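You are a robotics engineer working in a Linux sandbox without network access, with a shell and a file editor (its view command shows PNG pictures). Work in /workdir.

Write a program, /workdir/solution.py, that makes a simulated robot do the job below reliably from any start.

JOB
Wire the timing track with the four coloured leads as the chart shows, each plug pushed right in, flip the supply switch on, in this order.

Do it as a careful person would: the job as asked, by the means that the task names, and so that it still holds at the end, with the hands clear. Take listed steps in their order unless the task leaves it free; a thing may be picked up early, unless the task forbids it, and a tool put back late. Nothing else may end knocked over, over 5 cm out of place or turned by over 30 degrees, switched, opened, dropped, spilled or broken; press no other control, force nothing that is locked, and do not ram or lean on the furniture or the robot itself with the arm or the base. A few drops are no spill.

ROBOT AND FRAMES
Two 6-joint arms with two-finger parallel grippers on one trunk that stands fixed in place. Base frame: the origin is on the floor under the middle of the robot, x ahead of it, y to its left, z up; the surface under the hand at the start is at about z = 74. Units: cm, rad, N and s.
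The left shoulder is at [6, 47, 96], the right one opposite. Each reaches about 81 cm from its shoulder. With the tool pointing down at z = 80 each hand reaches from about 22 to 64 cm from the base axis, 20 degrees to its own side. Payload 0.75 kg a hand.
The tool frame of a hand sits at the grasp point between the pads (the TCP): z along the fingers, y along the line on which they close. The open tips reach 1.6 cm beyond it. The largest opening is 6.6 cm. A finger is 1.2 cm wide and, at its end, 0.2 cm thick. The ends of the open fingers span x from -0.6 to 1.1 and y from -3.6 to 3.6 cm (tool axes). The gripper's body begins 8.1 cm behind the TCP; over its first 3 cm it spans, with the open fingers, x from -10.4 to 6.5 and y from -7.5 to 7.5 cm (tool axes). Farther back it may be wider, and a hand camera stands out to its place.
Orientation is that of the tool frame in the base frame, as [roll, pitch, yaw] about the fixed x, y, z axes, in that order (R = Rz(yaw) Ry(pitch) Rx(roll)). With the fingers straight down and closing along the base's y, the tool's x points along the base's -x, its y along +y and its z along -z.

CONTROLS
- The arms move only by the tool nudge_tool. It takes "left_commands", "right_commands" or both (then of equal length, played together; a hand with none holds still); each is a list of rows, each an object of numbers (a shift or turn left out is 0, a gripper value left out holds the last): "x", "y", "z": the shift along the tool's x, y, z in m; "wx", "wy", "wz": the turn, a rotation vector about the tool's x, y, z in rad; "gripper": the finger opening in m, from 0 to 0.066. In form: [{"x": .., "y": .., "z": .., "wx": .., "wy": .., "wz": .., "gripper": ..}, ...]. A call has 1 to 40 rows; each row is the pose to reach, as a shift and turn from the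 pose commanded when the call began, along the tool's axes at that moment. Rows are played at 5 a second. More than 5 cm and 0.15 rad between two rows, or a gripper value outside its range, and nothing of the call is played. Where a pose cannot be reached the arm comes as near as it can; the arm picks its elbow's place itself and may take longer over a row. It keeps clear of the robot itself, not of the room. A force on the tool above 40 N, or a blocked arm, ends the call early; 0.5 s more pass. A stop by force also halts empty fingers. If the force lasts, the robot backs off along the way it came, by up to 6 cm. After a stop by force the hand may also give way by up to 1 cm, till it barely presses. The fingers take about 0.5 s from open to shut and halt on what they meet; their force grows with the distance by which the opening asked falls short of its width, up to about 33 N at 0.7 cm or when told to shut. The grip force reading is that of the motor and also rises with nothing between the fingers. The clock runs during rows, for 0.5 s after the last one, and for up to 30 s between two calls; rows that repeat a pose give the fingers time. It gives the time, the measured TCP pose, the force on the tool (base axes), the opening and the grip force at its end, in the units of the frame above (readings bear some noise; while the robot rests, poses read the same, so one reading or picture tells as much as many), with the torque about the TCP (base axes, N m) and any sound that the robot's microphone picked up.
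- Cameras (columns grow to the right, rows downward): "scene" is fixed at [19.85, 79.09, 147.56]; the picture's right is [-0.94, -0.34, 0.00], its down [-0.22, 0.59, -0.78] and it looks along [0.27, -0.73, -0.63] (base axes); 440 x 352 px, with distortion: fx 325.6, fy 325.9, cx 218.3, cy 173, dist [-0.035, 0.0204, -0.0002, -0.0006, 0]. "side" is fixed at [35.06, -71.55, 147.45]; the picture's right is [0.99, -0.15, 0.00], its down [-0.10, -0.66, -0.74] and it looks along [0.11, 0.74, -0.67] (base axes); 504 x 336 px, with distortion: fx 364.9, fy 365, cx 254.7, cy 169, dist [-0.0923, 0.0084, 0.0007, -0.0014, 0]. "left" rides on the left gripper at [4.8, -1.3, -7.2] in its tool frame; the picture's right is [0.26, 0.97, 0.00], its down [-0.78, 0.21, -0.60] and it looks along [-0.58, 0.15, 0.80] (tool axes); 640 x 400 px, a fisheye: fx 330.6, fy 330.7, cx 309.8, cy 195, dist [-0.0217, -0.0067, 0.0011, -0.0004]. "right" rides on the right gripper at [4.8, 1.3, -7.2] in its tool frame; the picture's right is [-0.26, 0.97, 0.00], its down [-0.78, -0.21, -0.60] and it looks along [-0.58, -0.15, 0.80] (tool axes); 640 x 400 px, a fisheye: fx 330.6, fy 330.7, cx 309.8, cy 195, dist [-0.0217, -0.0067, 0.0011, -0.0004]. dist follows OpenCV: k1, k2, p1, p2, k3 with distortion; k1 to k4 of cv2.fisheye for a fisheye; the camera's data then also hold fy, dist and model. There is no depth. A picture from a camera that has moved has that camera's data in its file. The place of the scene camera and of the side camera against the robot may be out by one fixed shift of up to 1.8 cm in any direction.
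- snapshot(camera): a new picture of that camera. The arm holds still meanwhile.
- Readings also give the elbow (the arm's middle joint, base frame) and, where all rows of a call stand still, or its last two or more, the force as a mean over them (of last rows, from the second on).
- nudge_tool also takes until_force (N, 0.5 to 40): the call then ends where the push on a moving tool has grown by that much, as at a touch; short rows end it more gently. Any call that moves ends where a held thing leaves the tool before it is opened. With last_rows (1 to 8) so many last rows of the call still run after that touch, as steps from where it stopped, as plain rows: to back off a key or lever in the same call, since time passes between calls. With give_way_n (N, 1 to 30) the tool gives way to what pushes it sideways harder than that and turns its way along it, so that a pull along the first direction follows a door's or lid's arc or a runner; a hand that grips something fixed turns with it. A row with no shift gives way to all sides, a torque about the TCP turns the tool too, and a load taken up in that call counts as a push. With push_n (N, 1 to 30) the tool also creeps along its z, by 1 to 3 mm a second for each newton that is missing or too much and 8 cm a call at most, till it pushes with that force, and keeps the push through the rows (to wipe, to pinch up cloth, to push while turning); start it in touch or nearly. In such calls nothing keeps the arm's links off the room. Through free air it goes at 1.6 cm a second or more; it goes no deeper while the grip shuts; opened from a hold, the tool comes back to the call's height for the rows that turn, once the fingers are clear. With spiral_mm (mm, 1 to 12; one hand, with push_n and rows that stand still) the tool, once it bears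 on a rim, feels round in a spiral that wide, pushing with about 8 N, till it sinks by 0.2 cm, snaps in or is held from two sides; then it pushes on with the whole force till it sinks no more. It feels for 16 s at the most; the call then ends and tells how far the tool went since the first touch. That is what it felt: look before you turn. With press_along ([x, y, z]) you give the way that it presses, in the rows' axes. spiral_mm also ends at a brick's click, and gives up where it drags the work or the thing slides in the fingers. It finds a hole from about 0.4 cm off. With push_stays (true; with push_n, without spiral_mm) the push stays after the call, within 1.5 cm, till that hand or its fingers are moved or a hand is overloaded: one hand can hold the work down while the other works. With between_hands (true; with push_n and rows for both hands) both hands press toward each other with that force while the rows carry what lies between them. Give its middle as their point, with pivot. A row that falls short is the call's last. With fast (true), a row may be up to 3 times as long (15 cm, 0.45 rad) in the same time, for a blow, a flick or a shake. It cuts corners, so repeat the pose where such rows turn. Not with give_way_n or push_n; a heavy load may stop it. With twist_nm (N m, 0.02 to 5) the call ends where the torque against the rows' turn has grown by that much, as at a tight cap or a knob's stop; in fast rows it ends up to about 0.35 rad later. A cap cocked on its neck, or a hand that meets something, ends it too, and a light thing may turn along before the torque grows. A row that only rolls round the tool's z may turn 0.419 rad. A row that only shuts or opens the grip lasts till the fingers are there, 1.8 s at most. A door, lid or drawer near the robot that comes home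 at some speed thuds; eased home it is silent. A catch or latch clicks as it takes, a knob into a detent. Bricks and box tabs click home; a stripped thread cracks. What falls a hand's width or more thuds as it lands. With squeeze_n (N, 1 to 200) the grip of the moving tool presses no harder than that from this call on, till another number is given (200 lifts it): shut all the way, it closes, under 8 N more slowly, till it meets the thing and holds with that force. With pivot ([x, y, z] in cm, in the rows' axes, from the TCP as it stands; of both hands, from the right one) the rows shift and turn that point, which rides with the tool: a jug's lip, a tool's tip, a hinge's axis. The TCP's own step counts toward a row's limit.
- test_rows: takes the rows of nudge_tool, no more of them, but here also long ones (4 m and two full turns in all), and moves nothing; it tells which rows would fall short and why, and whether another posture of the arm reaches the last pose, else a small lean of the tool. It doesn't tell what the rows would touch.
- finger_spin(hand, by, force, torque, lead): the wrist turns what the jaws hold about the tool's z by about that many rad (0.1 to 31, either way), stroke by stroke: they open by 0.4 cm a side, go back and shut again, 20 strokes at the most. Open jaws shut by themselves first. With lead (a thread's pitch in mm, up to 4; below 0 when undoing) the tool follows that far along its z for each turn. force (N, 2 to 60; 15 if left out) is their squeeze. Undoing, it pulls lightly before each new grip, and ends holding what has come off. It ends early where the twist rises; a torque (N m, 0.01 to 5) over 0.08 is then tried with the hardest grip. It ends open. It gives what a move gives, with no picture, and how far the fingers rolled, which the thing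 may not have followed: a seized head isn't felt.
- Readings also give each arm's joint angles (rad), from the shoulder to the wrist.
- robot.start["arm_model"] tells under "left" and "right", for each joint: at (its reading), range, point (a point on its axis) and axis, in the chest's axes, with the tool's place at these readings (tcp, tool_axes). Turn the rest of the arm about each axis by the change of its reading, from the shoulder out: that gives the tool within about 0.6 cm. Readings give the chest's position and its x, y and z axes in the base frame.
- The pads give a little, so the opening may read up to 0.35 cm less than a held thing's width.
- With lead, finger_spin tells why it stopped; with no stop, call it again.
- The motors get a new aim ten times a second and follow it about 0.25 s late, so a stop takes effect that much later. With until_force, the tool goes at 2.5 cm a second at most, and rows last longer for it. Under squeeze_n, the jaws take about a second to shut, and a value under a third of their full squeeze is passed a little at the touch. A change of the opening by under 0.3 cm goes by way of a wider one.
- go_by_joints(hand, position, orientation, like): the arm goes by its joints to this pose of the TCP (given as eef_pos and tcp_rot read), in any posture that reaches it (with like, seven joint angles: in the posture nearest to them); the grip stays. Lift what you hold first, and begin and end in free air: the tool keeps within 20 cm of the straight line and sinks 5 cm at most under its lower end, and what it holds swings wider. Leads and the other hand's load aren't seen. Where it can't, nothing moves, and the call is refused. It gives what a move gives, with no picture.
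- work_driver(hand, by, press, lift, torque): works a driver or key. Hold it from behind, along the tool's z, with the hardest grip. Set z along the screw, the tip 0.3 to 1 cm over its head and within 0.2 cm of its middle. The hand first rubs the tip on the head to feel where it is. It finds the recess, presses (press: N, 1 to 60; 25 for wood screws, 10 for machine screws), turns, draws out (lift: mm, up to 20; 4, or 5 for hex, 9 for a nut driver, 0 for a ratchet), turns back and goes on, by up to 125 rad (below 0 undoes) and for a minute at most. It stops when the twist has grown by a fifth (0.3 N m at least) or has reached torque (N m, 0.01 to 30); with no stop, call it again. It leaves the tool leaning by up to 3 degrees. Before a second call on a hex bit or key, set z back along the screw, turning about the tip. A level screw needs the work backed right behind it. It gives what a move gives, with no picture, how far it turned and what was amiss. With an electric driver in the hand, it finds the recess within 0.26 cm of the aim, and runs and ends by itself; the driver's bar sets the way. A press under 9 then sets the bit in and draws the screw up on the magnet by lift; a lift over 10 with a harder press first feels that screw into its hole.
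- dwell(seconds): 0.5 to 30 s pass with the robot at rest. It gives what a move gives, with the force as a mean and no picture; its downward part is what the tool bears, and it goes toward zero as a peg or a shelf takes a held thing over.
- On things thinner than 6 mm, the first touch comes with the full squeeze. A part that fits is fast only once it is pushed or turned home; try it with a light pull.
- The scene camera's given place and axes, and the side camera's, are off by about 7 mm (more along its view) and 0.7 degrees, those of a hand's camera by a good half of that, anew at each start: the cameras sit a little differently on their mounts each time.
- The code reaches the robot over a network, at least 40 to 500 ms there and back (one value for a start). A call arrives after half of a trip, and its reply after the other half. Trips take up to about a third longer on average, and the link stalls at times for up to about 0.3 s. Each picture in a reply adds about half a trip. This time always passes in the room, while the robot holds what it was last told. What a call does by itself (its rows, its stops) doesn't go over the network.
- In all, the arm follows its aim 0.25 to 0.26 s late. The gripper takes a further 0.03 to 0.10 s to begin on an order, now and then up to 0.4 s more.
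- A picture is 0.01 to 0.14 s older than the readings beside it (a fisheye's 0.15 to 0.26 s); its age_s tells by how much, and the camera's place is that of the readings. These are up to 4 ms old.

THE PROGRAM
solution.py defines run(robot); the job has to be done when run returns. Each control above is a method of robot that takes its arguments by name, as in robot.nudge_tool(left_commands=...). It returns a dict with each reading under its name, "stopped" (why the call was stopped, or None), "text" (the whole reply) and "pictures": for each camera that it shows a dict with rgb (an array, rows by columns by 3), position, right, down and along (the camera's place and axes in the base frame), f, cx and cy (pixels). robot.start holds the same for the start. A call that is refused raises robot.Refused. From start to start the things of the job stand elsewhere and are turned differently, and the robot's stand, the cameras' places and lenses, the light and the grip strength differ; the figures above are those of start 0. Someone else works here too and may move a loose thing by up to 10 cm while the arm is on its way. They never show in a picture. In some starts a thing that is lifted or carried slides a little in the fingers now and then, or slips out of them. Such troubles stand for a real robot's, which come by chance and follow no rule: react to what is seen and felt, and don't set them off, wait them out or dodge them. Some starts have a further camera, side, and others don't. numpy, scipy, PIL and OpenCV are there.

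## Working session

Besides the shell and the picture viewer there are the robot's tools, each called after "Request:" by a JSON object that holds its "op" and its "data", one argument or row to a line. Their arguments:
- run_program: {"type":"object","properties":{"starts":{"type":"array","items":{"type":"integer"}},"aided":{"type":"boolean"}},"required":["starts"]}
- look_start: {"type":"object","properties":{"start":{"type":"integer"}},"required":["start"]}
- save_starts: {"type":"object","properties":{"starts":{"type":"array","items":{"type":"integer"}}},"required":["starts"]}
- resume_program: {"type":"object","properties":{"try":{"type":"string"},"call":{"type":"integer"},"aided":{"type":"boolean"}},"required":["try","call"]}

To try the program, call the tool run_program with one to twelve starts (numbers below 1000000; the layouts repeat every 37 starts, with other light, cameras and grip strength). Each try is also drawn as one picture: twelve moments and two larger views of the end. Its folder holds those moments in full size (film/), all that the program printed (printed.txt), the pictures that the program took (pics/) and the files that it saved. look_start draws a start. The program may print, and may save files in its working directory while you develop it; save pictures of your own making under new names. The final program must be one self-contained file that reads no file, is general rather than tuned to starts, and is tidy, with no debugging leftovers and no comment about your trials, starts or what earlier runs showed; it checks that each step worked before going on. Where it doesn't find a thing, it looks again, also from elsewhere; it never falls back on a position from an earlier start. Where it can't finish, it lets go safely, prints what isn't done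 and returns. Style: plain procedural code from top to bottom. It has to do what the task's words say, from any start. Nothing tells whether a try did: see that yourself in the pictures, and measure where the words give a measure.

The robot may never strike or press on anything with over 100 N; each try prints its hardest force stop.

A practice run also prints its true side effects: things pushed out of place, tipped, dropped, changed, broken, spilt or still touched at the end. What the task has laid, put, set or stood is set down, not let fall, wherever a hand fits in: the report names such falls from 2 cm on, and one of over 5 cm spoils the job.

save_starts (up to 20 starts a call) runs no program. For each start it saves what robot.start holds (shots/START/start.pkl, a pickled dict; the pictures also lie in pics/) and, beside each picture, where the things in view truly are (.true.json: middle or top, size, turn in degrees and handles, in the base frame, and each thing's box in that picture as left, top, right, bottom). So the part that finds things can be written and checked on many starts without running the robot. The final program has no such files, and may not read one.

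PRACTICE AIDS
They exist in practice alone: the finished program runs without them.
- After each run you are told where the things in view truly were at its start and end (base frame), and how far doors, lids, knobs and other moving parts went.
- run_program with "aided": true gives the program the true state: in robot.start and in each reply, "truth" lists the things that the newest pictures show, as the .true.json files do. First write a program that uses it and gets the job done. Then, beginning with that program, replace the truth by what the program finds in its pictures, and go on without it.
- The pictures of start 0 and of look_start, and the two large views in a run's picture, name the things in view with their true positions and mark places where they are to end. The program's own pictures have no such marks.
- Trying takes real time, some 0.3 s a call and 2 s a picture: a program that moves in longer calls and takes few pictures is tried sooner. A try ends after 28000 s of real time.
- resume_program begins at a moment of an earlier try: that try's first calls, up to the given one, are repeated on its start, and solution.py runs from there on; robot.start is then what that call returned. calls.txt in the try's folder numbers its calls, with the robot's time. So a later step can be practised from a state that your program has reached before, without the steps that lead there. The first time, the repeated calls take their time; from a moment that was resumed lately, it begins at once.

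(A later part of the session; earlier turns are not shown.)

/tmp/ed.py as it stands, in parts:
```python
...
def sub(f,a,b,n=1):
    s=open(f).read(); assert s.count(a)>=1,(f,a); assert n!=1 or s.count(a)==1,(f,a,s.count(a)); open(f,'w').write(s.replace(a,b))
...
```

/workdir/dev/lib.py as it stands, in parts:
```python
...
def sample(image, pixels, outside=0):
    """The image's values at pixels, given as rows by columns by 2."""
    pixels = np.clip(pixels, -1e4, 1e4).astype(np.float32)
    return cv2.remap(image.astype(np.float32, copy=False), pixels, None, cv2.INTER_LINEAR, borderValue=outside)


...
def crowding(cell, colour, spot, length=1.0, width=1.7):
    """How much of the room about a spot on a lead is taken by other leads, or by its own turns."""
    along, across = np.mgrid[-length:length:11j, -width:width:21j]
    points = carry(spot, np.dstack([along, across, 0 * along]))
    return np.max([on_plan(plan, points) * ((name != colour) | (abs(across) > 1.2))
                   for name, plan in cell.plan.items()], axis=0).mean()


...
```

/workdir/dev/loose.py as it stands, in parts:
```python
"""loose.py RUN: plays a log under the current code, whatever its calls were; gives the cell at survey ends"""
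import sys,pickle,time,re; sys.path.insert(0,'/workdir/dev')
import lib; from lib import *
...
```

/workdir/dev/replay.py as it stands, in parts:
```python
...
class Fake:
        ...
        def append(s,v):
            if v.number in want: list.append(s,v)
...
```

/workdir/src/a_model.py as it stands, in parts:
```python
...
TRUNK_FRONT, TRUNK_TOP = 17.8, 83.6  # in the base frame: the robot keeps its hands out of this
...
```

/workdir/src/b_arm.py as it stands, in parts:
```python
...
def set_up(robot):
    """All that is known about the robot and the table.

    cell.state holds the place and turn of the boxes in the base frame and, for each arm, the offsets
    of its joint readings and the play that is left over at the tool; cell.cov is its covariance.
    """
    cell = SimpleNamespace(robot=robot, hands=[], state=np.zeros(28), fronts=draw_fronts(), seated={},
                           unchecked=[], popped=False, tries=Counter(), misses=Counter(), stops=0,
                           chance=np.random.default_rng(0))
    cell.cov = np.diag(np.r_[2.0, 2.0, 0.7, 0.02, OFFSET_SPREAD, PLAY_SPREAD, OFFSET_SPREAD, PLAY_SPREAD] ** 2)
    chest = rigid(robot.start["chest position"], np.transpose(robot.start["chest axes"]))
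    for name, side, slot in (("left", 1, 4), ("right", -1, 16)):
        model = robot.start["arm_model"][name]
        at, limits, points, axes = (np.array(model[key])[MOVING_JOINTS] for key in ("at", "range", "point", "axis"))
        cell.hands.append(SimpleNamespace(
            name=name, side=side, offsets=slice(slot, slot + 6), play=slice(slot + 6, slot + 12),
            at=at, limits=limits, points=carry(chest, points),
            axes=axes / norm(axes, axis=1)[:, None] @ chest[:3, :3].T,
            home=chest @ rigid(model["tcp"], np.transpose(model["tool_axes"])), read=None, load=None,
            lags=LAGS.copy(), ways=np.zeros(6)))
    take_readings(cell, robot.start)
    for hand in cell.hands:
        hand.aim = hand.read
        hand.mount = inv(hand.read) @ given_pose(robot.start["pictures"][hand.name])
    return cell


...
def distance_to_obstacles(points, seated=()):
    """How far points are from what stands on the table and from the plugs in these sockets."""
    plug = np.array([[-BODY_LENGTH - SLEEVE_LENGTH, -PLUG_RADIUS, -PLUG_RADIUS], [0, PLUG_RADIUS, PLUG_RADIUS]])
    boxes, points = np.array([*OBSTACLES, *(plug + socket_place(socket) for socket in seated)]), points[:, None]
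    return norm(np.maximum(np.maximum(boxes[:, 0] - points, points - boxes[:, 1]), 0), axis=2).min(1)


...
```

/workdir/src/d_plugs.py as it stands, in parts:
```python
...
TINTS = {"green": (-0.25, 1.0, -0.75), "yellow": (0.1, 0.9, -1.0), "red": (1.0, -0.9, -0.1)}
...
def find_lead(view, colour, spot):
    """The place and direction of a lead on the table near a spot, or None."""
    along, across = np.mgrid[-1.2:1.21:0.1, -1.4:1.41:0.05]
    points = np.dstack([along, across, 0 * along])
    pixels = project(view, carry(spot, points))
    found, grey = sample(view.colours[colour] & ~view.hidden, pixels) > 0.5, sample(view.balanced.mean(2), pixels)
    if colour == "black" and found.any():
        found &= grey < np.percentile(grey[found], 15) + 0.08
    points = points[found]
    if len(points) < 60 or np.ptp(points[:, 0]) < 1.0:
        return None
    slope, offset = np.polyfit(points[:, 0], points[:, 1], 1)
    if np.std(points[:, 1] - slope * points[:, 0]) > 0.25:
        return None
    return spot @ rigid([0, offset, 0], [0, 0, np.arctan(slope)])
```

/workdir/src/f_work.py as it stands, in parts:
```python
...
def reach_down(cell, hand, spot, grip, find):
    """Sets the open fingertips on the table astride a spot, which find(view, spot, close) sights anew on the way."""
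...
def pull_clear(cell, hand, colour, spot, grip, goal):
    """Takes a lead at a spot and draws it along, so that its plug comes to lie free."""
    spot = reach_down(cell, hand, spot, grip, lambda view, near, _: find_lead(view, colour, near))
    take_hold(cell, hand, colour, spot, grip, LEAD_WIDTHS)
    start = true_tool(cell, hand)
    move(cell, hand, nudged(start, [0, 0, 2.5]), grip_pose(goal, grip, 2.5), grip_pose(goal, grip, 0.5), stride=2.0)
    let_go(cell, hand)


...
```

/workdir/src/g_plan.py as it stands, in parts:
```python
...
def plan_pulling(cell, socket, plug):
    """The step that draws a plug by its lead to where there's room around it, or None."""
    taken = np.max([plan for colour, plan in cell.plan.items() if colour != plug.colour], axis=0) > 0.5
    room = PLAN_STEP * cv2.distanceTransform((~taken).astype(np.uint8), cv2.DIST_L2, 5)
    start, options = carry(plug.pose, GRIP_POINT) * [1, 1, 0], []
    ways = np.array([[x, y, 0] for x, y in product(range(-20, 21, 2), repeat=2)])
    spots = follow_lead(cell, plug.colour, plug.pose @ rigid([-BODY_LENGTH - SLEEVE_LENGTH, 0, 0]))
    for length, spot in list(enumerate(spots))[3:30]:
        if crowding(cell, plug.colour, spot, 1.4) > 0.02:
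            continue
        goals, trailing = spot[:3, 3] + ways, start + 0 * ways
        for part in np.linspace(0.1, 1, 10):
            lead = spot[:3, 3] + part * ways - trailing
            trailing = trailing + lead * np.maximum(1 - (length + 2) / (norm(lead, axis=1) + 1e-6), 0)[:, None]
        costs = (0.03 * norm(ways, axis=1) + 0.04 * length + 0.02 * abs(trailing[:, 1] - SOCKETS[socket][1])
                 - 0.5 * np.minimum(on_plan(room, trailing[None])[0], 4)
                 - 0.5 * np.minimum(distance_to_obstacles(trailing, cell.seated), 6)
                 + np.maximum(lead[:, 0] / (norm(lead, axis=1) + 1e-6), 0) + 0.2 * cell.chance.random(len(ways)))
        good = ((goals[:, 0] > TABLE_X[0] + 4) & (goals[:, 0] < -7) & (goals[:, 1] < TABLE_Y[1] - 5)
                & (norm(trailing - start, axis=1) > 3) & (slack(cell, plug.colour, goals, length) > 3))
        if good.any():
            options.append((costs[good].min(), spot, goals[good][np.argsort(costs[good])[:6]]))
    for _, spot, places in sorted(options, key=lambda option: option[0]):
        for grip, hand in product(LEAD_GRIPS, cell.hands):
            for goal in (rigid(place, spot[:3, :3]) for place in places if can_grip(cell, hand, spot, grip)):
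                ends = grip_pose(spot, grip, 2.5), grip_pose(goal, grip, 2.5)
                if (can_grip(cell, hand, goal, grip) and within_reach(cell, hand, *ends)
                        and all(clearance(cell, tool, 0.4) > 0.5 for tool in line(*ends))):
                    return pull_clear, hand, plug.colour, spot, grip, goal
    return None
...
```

View /workdir/view/b.png

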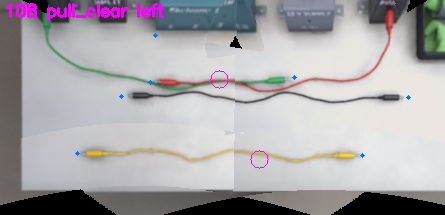

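```bash
cd /workdir/src; python3 - <<'E'
import sys; sys.path.insert(0,'/workdir/dev')
from ed import *
sub('d_plugs.py','''    """The place and direction of a lead on the table near a spot, or None."""''','''    """The place and direction of a lead that lies by itself on the table near a spot, or None."""''')
sub('d_plugs.py','''    if np.std(points[:, 1] - slope * points[:, 0]) > 0.25:
        return None
''','''    others = sum(sample(view.colours[name], pixels) for name in TINTS if name != colour)
    if np.std(points[:, 1] - slope * points[:, 0]) > 0.25 or others[abs(across - offset) < 0.6].mean() > 0.04:
        return None
''')
sub('a_model.py' if False else 'b_arm.py','''tries=Counter(), misses=Counter(), stops=0,''','''tries=Counter(), misses=Counter(), pulled=[], stops=0,''')
sub('f_work.py','''    spot = reach_down(cell, hand, spot, grip, lambda''','''    cell.pulled.append(spot)
    spot = reach_down(cell, hand, spot, grip, lambda''')
sub('g_plan.py','''    for length, spot in list(enumerate(spots))[3:30]:
''','''    doubled = [crowding(cell, plug.colour, spot, 0.5, 0.7) > 0.03 for spot in spots]
    for length, spot in list(enumerate(spots))[3:30]:
''')
sub('g_plan.py','''                 - 0.5 * np.minimum(distance_to_obstacles(trailing, cell.seated), 6)
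''','''                 - 0.5 * np.minimum(distance_to_obstacles(trailing, cell.seated), 6)
                 - 0.3 * np.minimum(trailing[:, 0] + cell.state[0] - TRUNK_FRONT, 11)
''')
sub('g_plan.py','''        if good.any():
            options.append((costs[good].min(), spot''','''        risk = 0.2 * sum(doubled[max(length - 6, 0):length + 7]) + sum(norm((spot - old)[:2, 3]) < 3 for old in cell.pulled)
        if good.any():
            options.append((costs[good].min() + risk, spot''')
E
cd ..; dev/build.sh; python3 dev/names.py; cat dev/loose.py | head -30; cat dev/snap.py dev/cell.py
```

```text
unused []
"""loose.py RUN: plays a log under the current code, whatever its calls were; gives the cell at survey ends"""
import sys,pickle,time,re; sys.path.insert(0,'/workdir/dev')
import lib; from lib import *
def surveys(run,upto=9999):
    L=pickle.load(open(f'/workdir/runs/{run}/log.pkl','rb')); st=L[0][2]
    tr=open(f'/workdir/runs/{run}/trace.txt').read().split('\n')
    ends=sorted({int(l.split()[0]) for l in tr if 'crowd' in l or 'STEP' in l})
    got={int(l.split()[0]):re.search('RESULT (.*) (left|right)',l)[1] for l in tr if 'RESULT' in l and l.endswith('True')}
    cell=set_up(SimpleNamespace(start=st)); find_timer(cell,st['pictures'].values())
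    for h in cell.hands: calibrate_mount(h,make_view(st['pictures'][h.name],None))
    snaps=[]
    for i,l in enumerate(L[:upto+1]):
        if i in got: cell.seated[got[i]]=[c for c in CHART if got[i] in CHART[c]][0]
        if l[0] in('nudge_tool','go_by_joints'): take_readings(cell,l[2]); last=l[2]
        if l[0]=='snapshot' and l[1]['camera'] in('left','right'):
            snaps.append((l[1]['camera'],last,l[2]))
            if len(snaps)<=4: cell.robot.snapshot=lambda camera:l[2]; look_at_boxes(cell,cell.hands[l[1]['camera']=='right'])
        if i in ends:
            Q=snaps[-4:]
            def tv(cell,hand,*a):
                q=[q for q in Q if q[0]==hand.name][0]; Q[:]=[x for x in Q if x is not q]; take_readings(cell,q[1]); cell.robot.snapshot=lambda camera:q[2]
            lib.travel=tv; DEV.calls=i
            yield i,cell,(lambda:survey(cell,0))
if __name__=='__main__':
    order=None
    for i,cell,sv in surveys(sys.argv[1]):
        DEV.out=None; t=time.time(); plugs=sv(); order=order or order_of_work(plugs); t1=time.time(); DEV.out=sys.stdout
        print(i,*[f'{p.colour[0]}{p.pose[:2,3].round(0)}{plug_crowding(cell,p):.2f}' for p in plugs]); choose_step(cell,plugs,order); print('   t %.1f %.1f'%(t1-t,time.time()-t1))
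    print(order)
"""snap.py RUN N: the cell just before call N+1, as text in dev/cell.py (append to a build)"""
from replay import *
import base64
m=replay(sys.argv[1],{int(sys.argv[2])}); c=m.DEV.cell
c.robot=None; c.tries.clear(); c.fronts=None; c.plan=None
for k in [k for k in vars(c) if k in('views',)]: delattr(c,k)
open('/workdir/dev/cell.py','w').write(f'''
import base64
def restore(robot):
    cell=pickle.loads(base64.b64decode({base64.b64encode(pickle.dumps(c))!r}))
    cell.robot=robot; cell.fronts=draw_fronts(); take_readings(cell,robot.start); DEV.cell=cell
    return cell
''')

import base64
def restore(robot):
    cell=pickle.loads(base64.b64decode(b'gASVzysAAAAAAACMBXR5cGVzlIwPU2ltcGxlTmFtZXNwYWNllJOUKVKUfZQojAVyb2JvdJROjAVoYW5kc5RdlChoAilSlH2UKIwEbmFtZZSMBGxlZnSUjARzaWRllEsBjAdvZmZzZXRzlIwIYnVpbHRpbnOUjAVzbGljZZSTlEsESwpOh5RSlIwEcGxheZRoEEsKSxBOh5RSlIwCYXSUjBZudW1weS5fY29yZS5tdWx0aWFycmF5lIwMX3JlY29uc3RydWN0lJOUjAVudW1weZSMB25kYXJyYXmUk5RLAIWUQwFilIeUUpQoSwFLBoWUaBqMBWR0eXBllJOUjAJmOJSJiIeUUpQoSwOMATyUTk5OSv////9K/////0sAdJRiiUMwcuFASBYw7D8S2nIuxVXFP/YjRWRYxfQ/AAAAAAAAAABWmpSCbi/7P1fsL7snD+w/lHSUYowGbGltaXRzlGgZaBxLAIWUaB6HlFKUKEsBSwZLAoaUaCaJQ2CQiCmRRG8IwJCIKZFEbwhAQpWaPdAK/b9crKjBNIzzPwBSmzi536E/X3tmSYDaCECQiCmRRG8IwJCIKZFEbwhAw2SqYFRS/b/Wc9L7xpcBQJCIKZFEbwjAkIgpkURvCECUdJRijAZwb2ludHOUaBloHEsAhZRoHoeUUpQoSwFLBksDhpRoJolDkAAAAAAAABhA4XoUrkeBR0Bcj8L1KMxWQAAAAAAAABhA4XoUrkeBR0CPwvUoXP9XQFK4HoXr0SlAUrgehetRQ0D2KFyPwiVfQFK4HoXrkTlAzczMzMxMN0DMzMzMzKxfQGZmZmZm5j9AwvUoXI9CL0BwPQrXo/BfQAAAAAAAwD9ApHA9CtejL0BSuB6F61FdQJR0lGKMBGF4ZXOUaBloHEsAhZRoHoeUUpQoSwFLBksDhpRoJolDkAAAAAAAAAAAAAAAAAAAAAAAAAAAAADwv35AvU0Lrug/hUahN4Re5D8AAAAAAAAAAH5AvU0Lrug/hUahN4Re5D8AAAAAAAAAANFkECSLQeS/C9BqM3SK6D968HRNKg+7v4quMFikreg/FJCd9ABf5D8AAAAAAAAAAKNYOXCqSY0/VqEtVoTRkb+j0jj+6/3vP5R0lGKMBGhvbWWUaBloHEsAhZRoHoeUUpQoSwFLBEsEhpRoJolDgJexSLk0/++/7w4kNmMuaz+mwe9FWbGLvx+F61G4nj9A+245OVFBaT97n5eTuf7vP5Nfl6LdyZE/9ihcj8L1L0CaNw4Cd86LP9Owjhh/vpE/+5uyyAP+77/C9Shcj/JaQAAAAAAAAAAAAAAAAAAAAAAAAAAAAAAAAAAAAAAAAPA/lHSUYowEcmVhZJRoGWgcSwCFlGgeh5RSlChLAUsESwSGlGgmiUOAJX94JV+q7b9MH3XRMZKuPxIoep+xsNc/pHA9CtfjRkBYfGlwgTayP0vR3B0D6u8/RPU6fBa4kT/2KFyPwvUkQArad+t8j9e/mEKcbFOypT+fBHyEybjtvwrXo3A92lNAAAAAAAAAAAAAAAAAAAAAAAAAAAAAAAAAAAAAAAAA8D+UdJRijARsb2FklGgCKVKUfZQojAZjb2xvdXKUjANyZWSUjARwb3NllGgZaBxLAIWUaB6HlFKUKEsBSwRLBIaUaCaJQ4ACHAjlo9ntv41ObP/nRlI/b/OFo+8P178yQKADX8H0v3jiEX+HCXo/RTtxdBr/7z/G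ph2PhFyLvwAs2wTfV54/2Kg5sgsP1z/yGHrd4zaOv0qEaqTc2O2/fLcNswCl/T8AAAAAAAAAAAAAAAAAAAAAAAAAAAAAAAAAAAAAAADwP5R0lGKMBm9yaWdpbpRoGWgcSwCFlGgeh5RSlChLAUsESwSGlGgmiUOAHJSEGGyavb97CuGtEsHvv1mHJhM0gaY/v+qrT5NEJ8Dw0+Xr8NHtv8bMpGzPqr8/GMnGrnXT1T8dc/eFL+M4QMMlf0efAda/zfUxqM74WL/OXpt1ewzuv6eqWpHpAf0/AAAAAAAAAAAAAAAAAAAAAAAAAAAAAAAAAAAAAAAA8D+UdJRijAZ3aWR0aHOURz/szMzMzMzNRz/1R64UeuFIhpR1YowEbGFnc5RoGWgcSwCFlGgeh5RSlChLAUsCSwaGlGgmiUNgK495tO/tcD9UEHGyf6qDvwzUIRYstF6/jHwDuW4qEj9ArlRx/N9Sv/uv6s8qeHU/MrhufIDCa78KLaYLUy+iv80qwZLN6o2/BlzVgxw8eb/MfpAWj7FzvzpMdD+UmHK/lHSUYowEd2F5c5RoGWgcSwCFlGgeh5RSlChLAUsGhZRoJolDMAAAAAAAAPC/AAAAAAAA8D8AAAAAAADwvwAAAAAAAPA/AAAAAAAA8D8AAAAAAADwv5R0lGKMBmpvaW50c5RoGWgcSwCFlGgeh5RSlChLAUsGhZRoJolDMJmIZxgzNOs/nb5GB67q5j/nj+tgvyX3P9YlY6YND9u/VIolSxf/6D/n8UZCa9/wP5R0lGKMBXdpZHRolEc/8XCj1wo9cYwFZm9yY2WUaBloHEsAhZRoHoeUUpQoSwFLA4WUaCaJQxgzMzMzMzMbwJqZmZmZmRtAMzMzMzMzB0CUdJRijANhaW2UaBloHEsAhZRoHoeUUpQoSwFLBEsEhpRoJolDgHHO1vrYZu2/C5HDtA+mrT8Jkmtc//zYP5gPr1J2OkdAnsBGt5UPsD+Nvx6M3O/vP/KL/3jaIDm/RWL45TYuJECP9TtOwvDYv61WtTn8uJg/SAw17Md17b9Iv72VVBVUQAAAAAAAAAAAAAAAAAAAAAAAAAAAAAAAAAAAAAAAAPA/lHSUYowFbW91bnSUaBloHEsAhZRoHoeUUpQoSwFLBEsEhpRoJolDgKHi1xfUu9A/WWZQAIW26L8zYBWPBIfiv1lkpId3GxFAe19miqbi7j94qN04b4bLP568lgJnE8M/gA3rUQRb+b/xnhzHa0aDPzEzIK0DIeO/ToACTr+m6T/vgLC3sXIcwAAAAAAAAAAAAAAAAAAAAAAAAAAAAAAAAAAAAAAAAPA/lHSUYowKY2FsaWJyYXRlZJSIjAZ0YXJnZXSUaBloHEsAhZRoHoeUUpQoSwFLBoWUaCaJQzCE4k5DaFrqPyi/RbblA+g/+JbfFQYr9j9oYARAbZnZv6geio6Bi+k/DHQ+Xw4L8D+UdJRidWJoAilSlH2UKGgKjAVyaWdodJRoDEr/////aA1oEEsQSxZOh5RSlGgTaBBLFkscToeUUpRoFmgZaBxLAIWUaB6HlFKUKEsBSwaFlGgmiUMwmpSCbi9p7T/U1LK1vkjWP12Kq8q+q/I/t+7mqQ65ab9zLsVVZV/6P2MoJ9pVSO0/lHSUYmgraBloHEsAhZRoHoeUUpQoSwFLBksChpRoJolDYJCIKZFEbwjAkIgpkURvCEBClZo90Ar9v1ysqME0jPM/AFKbOLnfoT9fe2ZJgNoIQJCIKZFEbwjAkIgpkURvCEDDZKpgVFL9v9Zz0vvGlwFAkIgpkURvCMCQiCmRRG8IQJR0lGJoMmgZaBxLAIWUaB6HlFKUKEsBSwZLA4aUaCaJQ5AAAAAAAAAYQB+F61G4fkfAXI/C9SjMVkAAAAAAAAAYQB+F61G4fkfAj8L1KFz/V0AzMzMzMzMvQDMzMzMzM0HACtejcD2KXkC4HoXrUbg7QIXrUbgehTLA4XoUrkfRXkDD9Shcj+JAQK5H4XoULiXAhetRuB71XkAUrkfhetRAQBWuR+F6lCXA16NwPQpXXECUdJRiaDloGWgcSwCFlGgeh5RSlChLAUsGSwOGlGgmiUOQAAAAAAAAAAAAAAAAAAAAAAAAAAAAAPA/7Hx9qV9x6b8whez8YWjjPwAAAAAAAAAA7Hx9qV9x6b8whez8YWjjPwAAAAAAAAAAZj4Q2SRh4z+ItKBS5mbpP3Nw98HPhKw/Lj/dtD9w6b/06LmzyWnjPwa3n7x7Nmq/UTEqNaPphb+TjoS5KMOTvzGcwlgB/u+/lHSUYmhAaBloHEsAhZRoHoeUUpQoSwFLBEsEhpRoJolDgIZgSruO/++/yQhCs0pdab9bi0DQmVGEv0jhehSux0BA0/uA7Y7LZ79EIe/0cf7v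P/6BZCgjupO/cT0K16PwJcBhGEbv4m+EP1qtQWFPspO/fjwhkhP+77/Xo3A9CvdZQAAAAAAAAAAAAAAAAAAAAAAAAAAAAAAAAAAAAAAAAPA/lHSUYmhHaBloHEsAhZRoHoeUUpQoSwFLBEsEhpRoJolDgG3s20xqru6/geWvya4r0r9Ajxdg0qGFP+F6FK5HQUJATwsEqo8m0r81bmhus4juP8Dw8W1Xari/PQrXo3BdQcCbuOG8O2iRP3q7PccWLbi/G5mD5jLa77+amZmZmQlaQAAAAAAAAAAAAAAAAAAAAAAAAAAAAAAAAAAAAAAAAPA/lHSUYmhOTmhjaBloHEsAhZRoHoeUUpQoSwFLAksGhpRoJolDYMWm/Mzk3HA/TuuaUSXZcL9q/C0p7mZ6v5SYqBFl1nA/dGjuEJZ2dz9JNdJjXwt6Px4S1rL5K3C/JVsSE7vRn78v1WIuwLaUvyL9dmGjiEG/nt1AMDx1Oz85utbncbprv5R0lGJoamgZaBxLAIWUaB6HlFKUKEsBSwaFlGgmiUMwAAAAAAAA8L8AAAAAAADwPwAAAAAAAPA/AAAAAAAA8L8AAAAAAADwvwAAAAAAAPC/lHSUYmhxaBloHEsAhZRoHoeUUpQoSwFLBoWUaCaJQzCMLWM8PvvbPx07spnJXLS/HabQxlKn+z/h70UZk0e3v7XoeH4WZfg/IYq11haswz+UdJRiaHhHQBpwo9cKPXFoeWgZaBxLAIWUaB6HlFKUKEsBSwOFlGgmiUMYAAAAAAAA+L8zMzMzMzPTP2ZmZmZmZv4/lHSUYmiAaBloHEsAhZRoHoeUUpQoSwFLBEsEhpRoJolDgBZ6twjwqu6/GeMm76g50r9200ysh3yVPxfSMk1YYUJA26x86ohF0r9/f+xoeInuP7vpQGQbq7a/2KXkeL5hQcCdR/snikR1P7LZgFEYQre/7rG8lgLe778L0IZybihaQAAAAAAAAAAAAAAAAAAAAAAAAAAAAAAAAAAAAAAAAPA/lHSUYmiHaBloHEsAhZRoHoeUUpQoSwFLBEsEhpRoJolDgCfhVdx2ENC/t81GM9jw6L/rgQH3m17iv3EYpW778hVAg0gZpqz57j9ziPjLjI/Jv9arDc/GeMO/apzUFv1x+z9kLFD7IBpwP+jL1oTSAOO/2KcX9gC/6T+SE032VywdwAAAAAAAAAAAAAAAAAAAAAAAAAAAAAAAAAAAAAAAAPA/lHSUYmiOiGiPaBloHEsAhZRoHoeUUpQoSwFLBoWUaCaJQzDILYjnrd/bP+DnQ79t67O/TFa45CqD+z+gp98GXOW2vxC7ZOdpdfg/gPEBexzhwj+UdJRidWJljAVzdGF0ZZRoGWgcSwCFlGgeh5RSlChLAUschZRoJolD4LVpJcxmNklA/lfvEs/6KcAoLBkLJI1SQA+XayDE12Q/bgy6t5Qvg7+k/BTiQwlxv5cgOv01fWy/vd/FYK1nnD9aVPwdgA+Iv4fMRchEdKU/7HP93T1kgL/+5y2gmG6Pv+kfk0Ijc4I/YamgcSiYSL+al5XPqnw/vxyd7XUKey4/Ky0Hollcnr/Y3YSZvtCIv7VKR+8cInA/s2xzEIXrtj9NoAnnyGGUv1rrDOVG1WS/AyLKSbtvKT+bnMDuxAITv3zjq4J53vC+X1pS9a5LwL4ae0FzjPnePtFNbLwC2rm+lHSUYowGZnJvbnRzlE6MBnNlYXRlZJR9lCiMBVNUQVJUlIwFZ3JlZW6UjAZGSU5JU0iUaFKMATGUaPZ1jAV0cmllc5SMC2NvbGxlY3Rpb25zlIwHQ291bnRlcpSTlH2UhZRSlIwFc3RvcHOUSwCMBmNoYW5jZZSMFG51bXB5LnJhbmRvbS5fcGlja2xllIwQX19nZW5lcmF0b3JfY3RvcpSTlGoCAQAAjBRfX2JpdF9nZW5lcmF0b3JfY3RvcpSTlIwTbnVtcHkucmFuZG9tLl9wY2c2NJSMBVBDRzY0lJOUhZRSlH2UKIwNYml0X2dlbmVyYXRvcpSMBVBDRzY0lGjrfZQoaOuKEHNvFmcyMTLL4DNpxSDmlTmMA2luY5SKEKlzeES8M4FYghr3OtvajUF1jApoYXNfdWludDMylEsAjAh1aW50ZWdlcpSKBQXrDr8AdYwabnVtcHkucmFuZG9tLmJpdF9nZW5lcmF0b3KUjBtfX3B5eF91bnBpY2tsZV9TZWVkU2VxdWVuY2WUk5RqEwEAAIwMU2VlZFNlcXVlbmNllJOUSiKi6gNOh5RSlChLAEsAaBloHEsAhZRoHoeUUpQoSwFLBIWUaCOMAnU0lImIh5RSlChLA2gnTk5OSv////9K/////0sAdJRiiUMQB+tA/jY6Nk+dALJOp3qayJR0lGJLBCl0lGKG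lGKFlFKUjANjb3aUaBloHEsAhZRoHoeUUpQoSwFLHEschpRoJolCgBgAAD8SvQELP64/zbSbb7Kzmz+60MUHKjQ/PwAOO5EwPEQ/htQhpj9bTL/owD10AtA2PzzpESY8I0S/KNIx4UjXFb+grCCto3scP26Dbnmtuyu/X0hAM10fWj+wXq9itdBRvzxchJE8qz4/TniOHCGU8j705IlmrY3yPm7TQ87Ddf2+LRwCTEviO7+mvyyu6H1UP2NbSR/oQWG/D4krV4CkJr9SDSjxBYE4P52tuwweHk+/nsGEQvjc7T5yEYXsbt8BP3cKVa7J5du+O/kZblUDoD487umUVC6wPiq8N69ke48+zbSbb7Kzmz8RtNHK0pupP/DzRPJRgE0/68Y6HpDVSD/lVfo2N5xJv1FkQvTuXUC/f35NvwPVSj+utK4DrXkZPw0tqacZ4Ra/q9im9XLDwL7k/TGuAeZyv0CuPie/LmI/jIZjmguESL/e7HAsHSYiv0AuyX/WO/O+yJZ6kofm+L6sbAdvUR81P6uJHmgd+1A/rd+X+uwbXb9M77rZ8aoSv755B1liXzk/lG0aAo7mPr/UJz/NQUDPPnaRTmVtvfo+zLndTlZS1r5TjAyKX86GPga1I6XlNqc+QgAepmzZcz660MUHKjQ/P/DzRPJRgE0/8Q8/sD9rqz8oG6TlXVYBv6461JnyYAg/rR3xC07eUL8s81sr6eQIvx2CP9WQgAO/mItTOWYBTD/iRjrSWdoiv/6RzEXLaWu/ttpsrr83Uj+Q+AdaiIVavzTEG88oTxE/Ybe+rWSoEz+bC70WdREfv3jiHOgnqRQ/430KE4YCUb+0gCJBXT8yvxSQe/YVFCQ/KL+kSWenUz97BLSarK4tv/m1NftSJbg+tRz8MBACyz6fHmi0oQTfPhd9Tx4LRoI+YRSf/shslj5BVoM6TLd2PgAOO5EwPEQ/68Y6HpDVSD8oG6TlXVYBv8bPK4ks+/g+6wcslwPN5L5hOGnedwLjvuBPnYEHwvE+gh5IXFZuuj7ieffO1bnPvoAH+OmGmuk+bAW+p43x2T4SCZ313OziPoyPhDaJQu2+B9pX7NFpuD5sjVouzaGfvqlsLC+6+r4+ZL2D1juSkz7aHqx0yCf0Pt6720kmIQC/X8K3bxQgyr50srrAurbMPsENoW/mjvW+TWL4qloBlz5GDSYmBQqjPpKNc2pFln2+RctM7ZZkRj7DyKQVM+xQPkDJYBzBcDc+htQhpj9bTL/lVfo2N5xJv6461JnyYAg/6wcslwPN5L4WqeBlQ0T4PguHAbNbVrC+VK6Tn1DOrz60PkzJxQ/hvqjhULq9SbU+O7sMjQtQ8j648TsF8UMgP4mM5U7Dmhg/qEkXM0DA9L6O8VzKQCK8Pjbdhzq4GZY+lHlxcaYmuz4icDfWFBabPr6zbH0Jrfm+4m22+kmiBD/9eZe1zDLCPiZEDvOD2d2+dzuBOeSv5T5L+RX9oM95vpAyIlTm/KK+4d1JmY0UgT7g3z/yU8gxvtYtdnvsdFC+b0STbvoNHr7owD10AtA2P1FkQvTuXUC/rR3xC07eUL9hOGnedwLjvguHAbNbVrC+0DekYEddBj/gAHoWHqECvxZIbHehxMS+jHx/pqMa2L5aphSpcK7Xvo5kfr63JBA/st2r66Rd4r7tjK7HSuknP0Ko3C6T8su+7LtgCDg6vb54B4FkmsSTvtRn44Wueem+2WWoYMyj9D6EmxoyDsXYPuewf2IMa82+XJySkUZu+L552vI26+LQPjLbWLXgPgW+jMuIDovJcb5zCzr92ruCviRTQC6uAR6+HqH6g1haOr4HgLhtJ3kVvjzpESY8I0S/f35NvwPVSj8s81sr6eQIv+BPnYEHwvE+VK6Tn1DOrz7gAHoWHqECv4lxa0UxHxE/QumFvybXvz5QhDr4g7n6vrSwnA6z5fM+mP5V3gGo/j72dSJEPl3kvsP19tMaRhO/kRPphx800j6KkmwvXrqevvznU18+MtQ+wwFJqmrn8j5psd+Kph21PtOk3umFMp++9FdDbEt+qj4fw6Tzwuupvm6snN/RhZ4+k5pnH8Z8Zb7xbCTlJj41Pj/rqYU0yEa+Xq1fmE5VGL7XmYWK0VgKvuxsRqwt3gS+KNIx4UjXFb+utK4DrXkZPx2CP9WQgAO/gh5IXFZuuj60PkzJxQ/hvhZIbHehxMS+QumFvybXvz4NaTTJ8NH8PoK9iS3qfbI+HrcIWUpp+r6CXcznzSX1vu+vUYVK1BW/Vh8Wf55sCD8UY707FAvJPnpZwz/AiNC+2idix5qimj62d4yFqErDPiwVRJOvRqU+IYXliGfalD4q7hT8Npt1PgpTNB3qTKm+5KioMRpCqD5br0r3PRFSvkL1bSzp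XUO+8Mau2By9M74a4yNCUk0DviZnDCN35QG+gGRt17E79L2grCCto3scPw0tqacZ4Ra/mItTOWYBTD/ieffO1bnPvqjhULq9SbU+jHx/pqMa2L5QhDr4g7n6voK9iS3qfbI+nFKTu/gQBT8TZd5OyLnfvtZArAqdXRq/goedkNTk5r5enhs1hg4TvwiLhjXByeW+nbry4+KMnr481z/W4LnXvrytvgZd7rK+lTV92zrw8L6988cT1JHVvsbGNIS8HcQ+4Dk20bBj9D6bdpxZoBLIvkao3Zwes0I+9l3ASGTSaz5GtoGjyGl/PvJrTn1S4R8+7bybkBc5Nz4JcU+c8XETPm6Dbnmtuyu/q9im9XLDwL7iRjrSWdoiv4AH+OmGmuk+O7sMjQtQ8j5aphSpcK7XvrSwnA6z5fM+HrcIWUpp+r4TZd5OyLnfvoK7TK2CQBA/DvvplWkHHj/OoSi6VMgkP6dh6oR/a/i+bEEmRYWQ3j4eofWOav7QPm0vXE975d++wk/2z2VapT6Otq2b6hO0vq6yDW4ZDuA+1ALmmB/ztL52CDZark7bvvOpmNm08uC+fVfvY693iz5qM0HGN5sivs4YkNB43EG+kW6yBjw5NT6AmaKSof3+vR6JFccu5ig+X0hAM10fWj/k/TGuAeZyv/6RzEXLaWu/bAW+p43x2T648TsF8UMgP45kfr63JBA/mP5V3gGo/j6CXcznzSX1vtZArAqdXRq/DvvplWkHHj9DZc1/NpKFP7+uNqjLlWE/2uqjoiM4FL/MhwnhXWQWv9O32ZrWhSc/bG9Gp7geK79+HSBMNZcZvyClSyyyt/4+X5e+pQPjFD8M7pfV2FD2vujCZc24Khu/3yw71oqzDb90lzaabS6+PlZWMBLs0Y6+NfQmU8W5lr7g4e7OARhmPjD/qbBb41C+j4LfMCBqWD6wXq9itdBRv0CuPie/LmI/ttpsrr83Uj8SCZ313OziPomM5U7Dmhg/st2r66Rd4r72dSJEPl3kvu+vUYVK1BW/goedkNTk5r7OoSi6VMgkP7+uNqjLlWE/p7p81KNMgD9eY+7HaXlFvxwRJUTDPfu+olBaiA3UAz/cptv9S7Ylv8rCjUo0fQk/s/8s9q3k5L5FqEV1x4/7vipv8CpdaOE+SFokShZjAj+fx8iZzm33PkzEs9JNgqe+JsmypQTKZT59pzxRNKZ+Plipo/e27lG+xxlZRBV3Lj5TmoYJhX9DvjxchJE8qz4/jIZjmguESL+Q+AdaiIVav4yPhDaJQu2+qEkXM0DA9L7tjK7HSuknP8P19tMaRhO/Vh8Wf55sCD9enhs1hg4Tv6dh6oR/a/i+2uqjoiM4FL9eY+7HaXlFvyjDZEfQAIE/jCnRToqb2z6OrL40WHAqP/WTZjX6jhs/zG312u9m8r6SBPbSd6T/PmalH5RVIuY++CkpRyMx1r7UCNEkuUYDv1yH/LlR194+BLOruo4TV75kVCpORFSBvhnO1S/W4Iy+59iANnn8LL5FNqjm9llGvm+X9xPznyO+TniOHCGU8j7e7HAsHSYivzTEG88oTxE/B9pX7NFpuD6O8VzKQCK8PkKo3C6T8su+kRPphx800j4UY707FAvJPgiLhjXByeW+bEEmRYWQ3j7MhwnhXWQWvxwRJUTDPfu+jCnRToqb2z5kppvYWm/3PlCoUaAUpeS+ws9QZzjJ4j40BCWlnUDFvk0P4PcK1ci+3CrPx+GgxT6AA/zPHUSQvhQOg7dzQYk+w/5fQXHuy76ec24QP+h1PmDiDbWKGd49qoq7L/MJUD50dRSzPDIjPhsMmex/nwE+bm/7ZVAqFj705IlmrY3yPkAuyX/WO/O+Ybe+rWSoEz9sjVouzaGfvjbdhzq4GZY+7LtgCDg6vb6KkmwvXrqevnpZwz/AiNC+nbry4+KMnr4eofWOav7QPtO32ZrWhSc/olBaiA3UAz+OrL40WHAqP1CoUaAUpeS+prR5ZW66Fj/UEf9SAVnTPptMq//Mb5e+rDq4mR3jt77mKxRKy0+dvitPah5XWYk+XsM+2tdPvD5MREyHRTOWvsZR2V1RRSk+MhvqRW8WNj4a/R3dcw1GPlNe4zaP4e49XVTm9U5DAT50gAyFhBniPW7TQ87Ddf2+yJZ6kofm+L6bC70WdREfv6lsLC+6+r4+lHlxcaYmuz54B4FkmsSTvvznU18+MtQ+2idix5qimj481z/W4LnXvm0vXE975d++bG9Gp7geK7/cptv9S7Ylv/WTZjX6jhs/ws9QZzjJ4j7UEf9SAVnTPtHFyVhXhQc/39O6Jrd7nb4xAHqw0tq4PgNTjFepBcE+89+hyCr0oL7A8Y6Z/JTLviwcI+YeibG+SNoCkMzqYj7MBiSlqYlBvreDlYvy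gk2+IjHPlIdGBz766LMyjysIvk4y5dWJi/o9LRwCTEviO7+sbAdvUR81P3jiHOgnqRQ/ZL2D1juSkz4icDfWFBabPtRn44Wueem+wwFJqmrn8j62d4yFqErDPrytvgZd7rK+wk/2z2VapT5+HSBMNZcZv8rCjUo0fQk/zG312u9m8r40BCWlnUDFvptMq//Mb5e+39O6Jrd7nb4ZpgstsCb3PvfGjxpQpMO+q0X1uRqAyT7ioVRgCUTwvltamc9A79Y+SrZ6d3iiAD8sR5OJrZZ2Pmc1Sx5QeqW+Y5c77hD/eT796Ny/MbI4Pq9T16bMkic+4pZHICRHEL6mvyyu6H1UP6uJHmgd+1A/430KE4YCUb/aHqx0yCf0Pr6zbH0Jrfm+2WWoYMyj9D5psd+Kph21PiwVRJOvRqU+lTV92zrw8L6Otq2b6hO0viClSyyyt/4+s/8s9q3k5L6SBPbSd6T/Pk0P4PcK1ci+rDq4mR3jt74xAHqw0tq4PvfGjxpQpMO+bNu7Ezx/Ej9r34TUDYoSv0zu5MK9feC+fp7Seo3auT7wQiYC3ennvjygvR0gwpO+i7fcGz8VoT43z5iEpMaDPvlPHzGX7VM+YoJ/3Z2uMj7xiRn+C6JIPmNbSR/oQWG/rd+X+uwbXb+0gCJBXT8yv96720kmIQC/4m22+kmiBD+EmxoyDsXYPtOk3umFMp++IYXliGfalD6988cT1JHVvq6yDW4ZDuA+X5e+pQPjFD9FqEV1x4/7vmalH5RVIuY+3CrPx+GgxT7mKxRKy0+dvgNTjFepBcE+q0X1uRqAyT5r34TUDYoSvwMRCrg+ECI/VHJu61YG3L5EFTrazdsRv4uH3a1ImwY/4YjsxJpfoD6KRBb7p5WxvplLzOAo0Zo+gHpvIkbfYr4DiSnlYY5FvlBxwMm4YFi+D4krV4CkJr9M77rZ8aoSvxSQe/YVFCQ/X8K3bxQgyr79eZe1zDLCPuewf2IMa82+9FdDbEt+qj4q7hT8Npt1PsbGNIS8HcQ+1ALmmB/ztL4M7pfV2FD2vipv8CpdaOE++CkpRyMx1r6AA/zPHUSQvitPah5XWYk+89+hyCr0oL7ioVRgCUTwvkzu5MK9feC+VHJu61YG3L44zbisdAgRP0UP7afYK/A+MHgIMhoUEL+8RKpSskOKvlO+qXBK+nc+ngXri7dxk77ucN5zs65kvk3E9gUPome+20RKxsI/LL5SDSjxBYE4P755B1liXzk/KL+kSWenUz90srrAurbMPiZEDvOD2d2+XJySkUZu+L4fw6TzwuupvgpTNB3qTKm+4Dk20bBj9D52CDZark7bvujCZc24Khu/SFokShZjAj/UCNEkuUYDvxQOg7dzQYk+XsM+2tdPvD7A8Y6Z/JTLvltamc9A79Y+fp7Seo3auT5EFTrazdsRv0UP7afYK/A+AiZZvQvKGT+KoT957mfzvpoYJLfSYJO+tfyHh0vFiz6cj0wroOiYvsgQ2kHMuGY+EGdHWVQgZL67HqheZ0xWPp2tuwweHk+/lG0aAo7mPr97BLSarK4tv8ENoW/mjvW+dzuBOeSv5T552vI26+LQPm6snN/RhZ4+5KioMRpCqD6bdpxZoBLIvvOpmNm08uC+3yw71oqzDb+fx8iZzm33PlyH/LlR194+w/5fQXHuy75MREyHRTOWviwcI+YeibG+SrZ6d3iiAD/wQiYC3ennvouH3a1ImwY/MHgIMhoUEL+KoT957mfzvuXAm649VSE/wMFYsTncgr58K88Nz1+2vjNcrMzk/aE+/AFbo9yiCL6HkYkzgsZUPu3wWgzBBm0+nsGEQvjc7T7UJz/NQUDPPvm1NftSJbg+TWL4qloBlz5L+RX9oM95vjLbWLXgPgW+k5pnH8Z8Zb5br0r3PRFSvkao3Zwes0I+fVfvY693iz50lzaabS6+PkzEs9JNgqe+BLOruo4TV76ec24QP+h1PsZR2V1RRSk+SNoCkMzqYj4sR5OJrZZ2PjygvR0gwpO+4YjsxJpfoD68RKpSskOKvpoYJLfSYJO+wMFYsTncgr5qm52d3nqkP4yRJZUfwT4+GWLLlEq4AL4gPPomguTzPamlJSQ9y/A9isNng1E+uz1yEYXsbt8BP3aRTmVtvfo+tRz8MBACyz5GDSYmBQqjPpAyIlTm/KK+jMuIDovJcb7xbCTlJj41PkL1bSzpXUO+9l3ASGTSaz5qM0HGN5sivlZWMBLs0Y6+JsmypQTKZT5kVCpORFSBvmDiDbWKGd49MhvqRW8WNj7MBiSlqYlBvmc1Sx5QeqW+i7fcGz8VoT6KRBb7p5WxvlO+qXBK+nc+tfyHh0vFiz58K88Nz1+2voyRJZUfwT4+fY2PHd96pD9H26vyMnc1vlTEOIGG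+/k9kUESKfYpAz40SV9TvHq4vXcKVa7J5du+zLndTlZS1r6fHmi0oQTfPpKNc2pFln2+4d1JmY0UgT5zCzr92ruCvj/rqYU0yEa+8Mau2By9M75GtoGjyGl/Ps4YkNB43EG+NfQmU8W5lr59pzxRNKZ+PhnO1S/W4Iy+qoq7L/MJUD4a/R3dcw1GPreDlYvygk2+Y5c77hD/eT43z5iEpMaDPplLzOAo0Zo+ngXri7dxk76cj0wroOiYvjNcrMzk/aE+GWLLlEq4AL5H26vyMnc1viTAjVLeeqQ//mPrUu0fyL2I9b3VNK/QvR0v7xpHPde9O/kZblUDoD5TjAyKX86GPhd9Tx4LRoI+RctM7ZZkRj7g3z/yU8gxviRTQC6uAR6+Xq1fmE5VGL4a4yNCUk0DvvJrTn1S4R8+kW6yBjw5NT7g4e7OARhmPlipo/e27lG+59iANnn8LL50dRSzPDIjPlNe4zaP4e49IjHPlIdGBz796Ny/MbI4PvlPHzGX7VM+gHpvIkbfYr7ucN5zs65kvsgQ2kHMuGY+/AFbo9yiCL4gPPomguTzPVTEOIGG+/k9/mPrUu0fyL1HoiLN3jYaPzz9t64ljKO9vVTiF7uZm7087umUVC6wPga1I6XlNqc+YRSf/shslj7DyKQVM+xQPtYtdnvsdFC+HqH6g1haOr7XmYWK0VgKviZnDCN35QG+7bybkBc5Nz6AmaKSof3+vTD/qbBb41C+xxlZRBV3Lj5FNqjm9llGvhsMmex/nwE+XVTm9U5DAT766LMyjysIvq9T16bMkic+YoJ/3Z2uMj4DiSnlYY5Fvk3E9gUPome+EGdHWVQgZL6HkYkzgsZUPqmlJSQ9y/A9kUESKfYpAz6I9b3VNK/QvTz9t64ljKO9YDmABd82Gj+nNDFjnWasvSq8N69ke48+QgAepmzZcz5BVoM6TLd2PkDJYBzBcDc+b0STbvoNHr4HgLhtJ3kVvuxsRqwt3gS+gGRt17E79L0JcU+c8XETPh6JFccu5ig+j4LfMCBqWD5TmoYJhX9Dvm+X9xPznyO+bm/7ZVAqFj50gAyFhBniPU4y5dWJi/o94pZHICRHEL7xiRn+C6JIPlBxwMm4YFi+20RKxsI/LL67HqheZ0xWPu3wWgzBBm0+isNng1E+uz00SV9TvHq4vR0v7xpHPde9vVTiF7uZm72nNDFjnWasva8TZU7fNho/lHSUYowEcGxhbpROdWIu'))
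    cell.robot=robot; cell.fronts=draw_fronts(); take_readings(cell,robot.start); DEV.cell=cell
    return cell
```

Request:
{"op": "run_program", "data": {
  "starts": [79,110]
}}

```text
start 79: the program ran to its end; ended at 458 s after 299 calls; force stops 1, the hardest at 40 N; side effects: none; picture: runs/023_start79/film.png
truly, at the start (base frame, cm): yellow lead middle [21.9, -5.8, 74.2]; yellow plug middle [24.1, 18.9, 74.6], turned -15.0 degrees; yellow plug middle [21.2, -30.7, 74.6], turned -7.0 degrees; black lead middle [27.5, 6.3, 74.2]; black plug middle [27.4, 31.0, 74.6], turned 0.0 degrees; black plug middle [25.9, -18.3, 74.6], turned -12.0 degrees; red lead middle [36.1, -1.8, 74.2]; red plug middle [36.2, 23.4, 74.6], turned 0.0 degrees; red plug middle [35.9, -27.1, 74.6], turned 0.0 degrees; green lead middle [42.7, 2.0, 74.2]; green plug middle [42.0, 27.2, 74.6], turned 2.0 degrees; green plug middle [43.5, -23.3, 74.6], turned 2.0 degrees; supply switch middle [54.1, -13.0, 81.5], turned to -12.0 degrees (shut -12.0, open 12.0)
truly, at the end (base frame, cm): yellow lead middle [36.9, 16.7, 75.7]; yellow plug middle [50.2, 26.5, 78.0], turned -90.0 degrees; yellow plug middle [48.7, 5.6, 77.9], turned 95.0 degrees; black lead middle [35.6, -6.4, 75.8]; black plug middle [48.5, 0.8, 77.9], turned -85.0 degrees; black plug middle [48.4, -13.0, 78.0], turned 87.0 degrees; red lead middle [41.1, -9.0, 75.7]; red plug middle [48.7, 10.4, 78.0], turned -88.0 degrees; red plug middle [50.2, -27.5, 78.0], turned 90.0 degrees; green lead middle [37.2, 26.9, 75.8]; green plug middle [50.2, 38.0, 78.0], turned -90.0 degrees; green plug middle [48.7, 15.2, 78.0], turned 90.0 degrees; supply switch middle [53.9, -13.0, 81.5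], turned to 12.0 degrees (shut -12.0, open 12.0); playmat middle [53.5, -43.3, 76.0], its own corners [[46.8, -34.4, 74.5], [45.1, -51.7, 74.5], [57.9, -49.3, 74.5], [58.8, -34.4, 74.5]], 27% lying open; mat tray middle [53.5, -43.5, 75.7], turned -90.0 degrees
truly, parts that move: supply switch turns from -12 (shut) to 12 (open) degrees: -12 at the start, -12 to 12 on the way, 12 at the end

start 110: the program ran to its end; ended at 766 s after 501 calls; force stops 7, the hardest at 40 N; side effects: none; picture: runs/023_start110/film.png
truly, at the start (base frame, cm): yellow lead middle [21.4, -4.0, 74.2]; yellow plug middle [20.5, 21.2, 74.6], turned 2.0 degrees; yellow plug middle [22.3, -29.2, 74.6], turned 2.0 degrees; black lead middle [36.3, -5.9, 74.7]; black plug middle [40.6, 17.8, 74.6], turned 151.0 degrees; black plug middle [35.8, -30.6, 74.6], turned 173.0 degrees; red lead middle [31.4, 1.7, 74.2]; red plug middle [33.7, 26.8, 74.6], turned -5.0 degrees; red plug middle [29.0, -23.4, 74.6], turned -5.0 degrees; green lead middle [43.1, 8.0, 74.2]; green plug middle [48.3, 32.4, 74.6], turned -6.0 degrees; green plug middle [37.1, -16.3, 74.6], turned -8.0 degrees; supply switch middle [54.1, -13.0, 81.5], turned to -12.0 degrees (shut -12.0, open 12.0)
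truly, at the end (base frame, cm): yellow lead middle [36.9, 16.8, 75.8]; yellow plug middle [50.2, 26.5, 78.0], turned -90.0 degrees; yellow plug middle [48.7, 5.6, 78.0], turned 94.0 degrees; black lead middle [35.7, -6.7, 75.8]; black plug middle [48.5, 0.8, 77.9], turned 92.0 degrees; black plug middle [48.5, -13.0, 78.0], turned -87.0 degrees; red lead middle [40.6, -9.1, 77.1]; red plug middle [48.7, 10.4, 78.0], turned -90.0 degrees; red plug middle [50.2, -27.5, 78.0], turned 90.0 degrees; green lead middle [42.7, 19.7, 76.0]; green plug middle [50.2, 38.0, 78.0], turned -89.0 degrees; green plug middle [48.6, 15.2, 78.0], turned 91.0 degrees; supply switch middle [53.9, -13.0, 81.5], turned to 12.0 degrees (shut -12.0, open 12.0); playmat middle [53.5, -43.3, 76.0], its own corners [[46.8, -34.4, 74.5], [45.1, -51.7, 74.5], [57.9, -49.3, 74.5], [58.8, -34.4, 74.5]], 27% lying open; mat tray middle [53.5, -43.5, 75.7], turned -90.0 degrees
truly, parts that move: supply switch turns from -12 (shut) to 12 (open) degrees: -12 at the start, -12 to 12 on the way, 12 at the end
```

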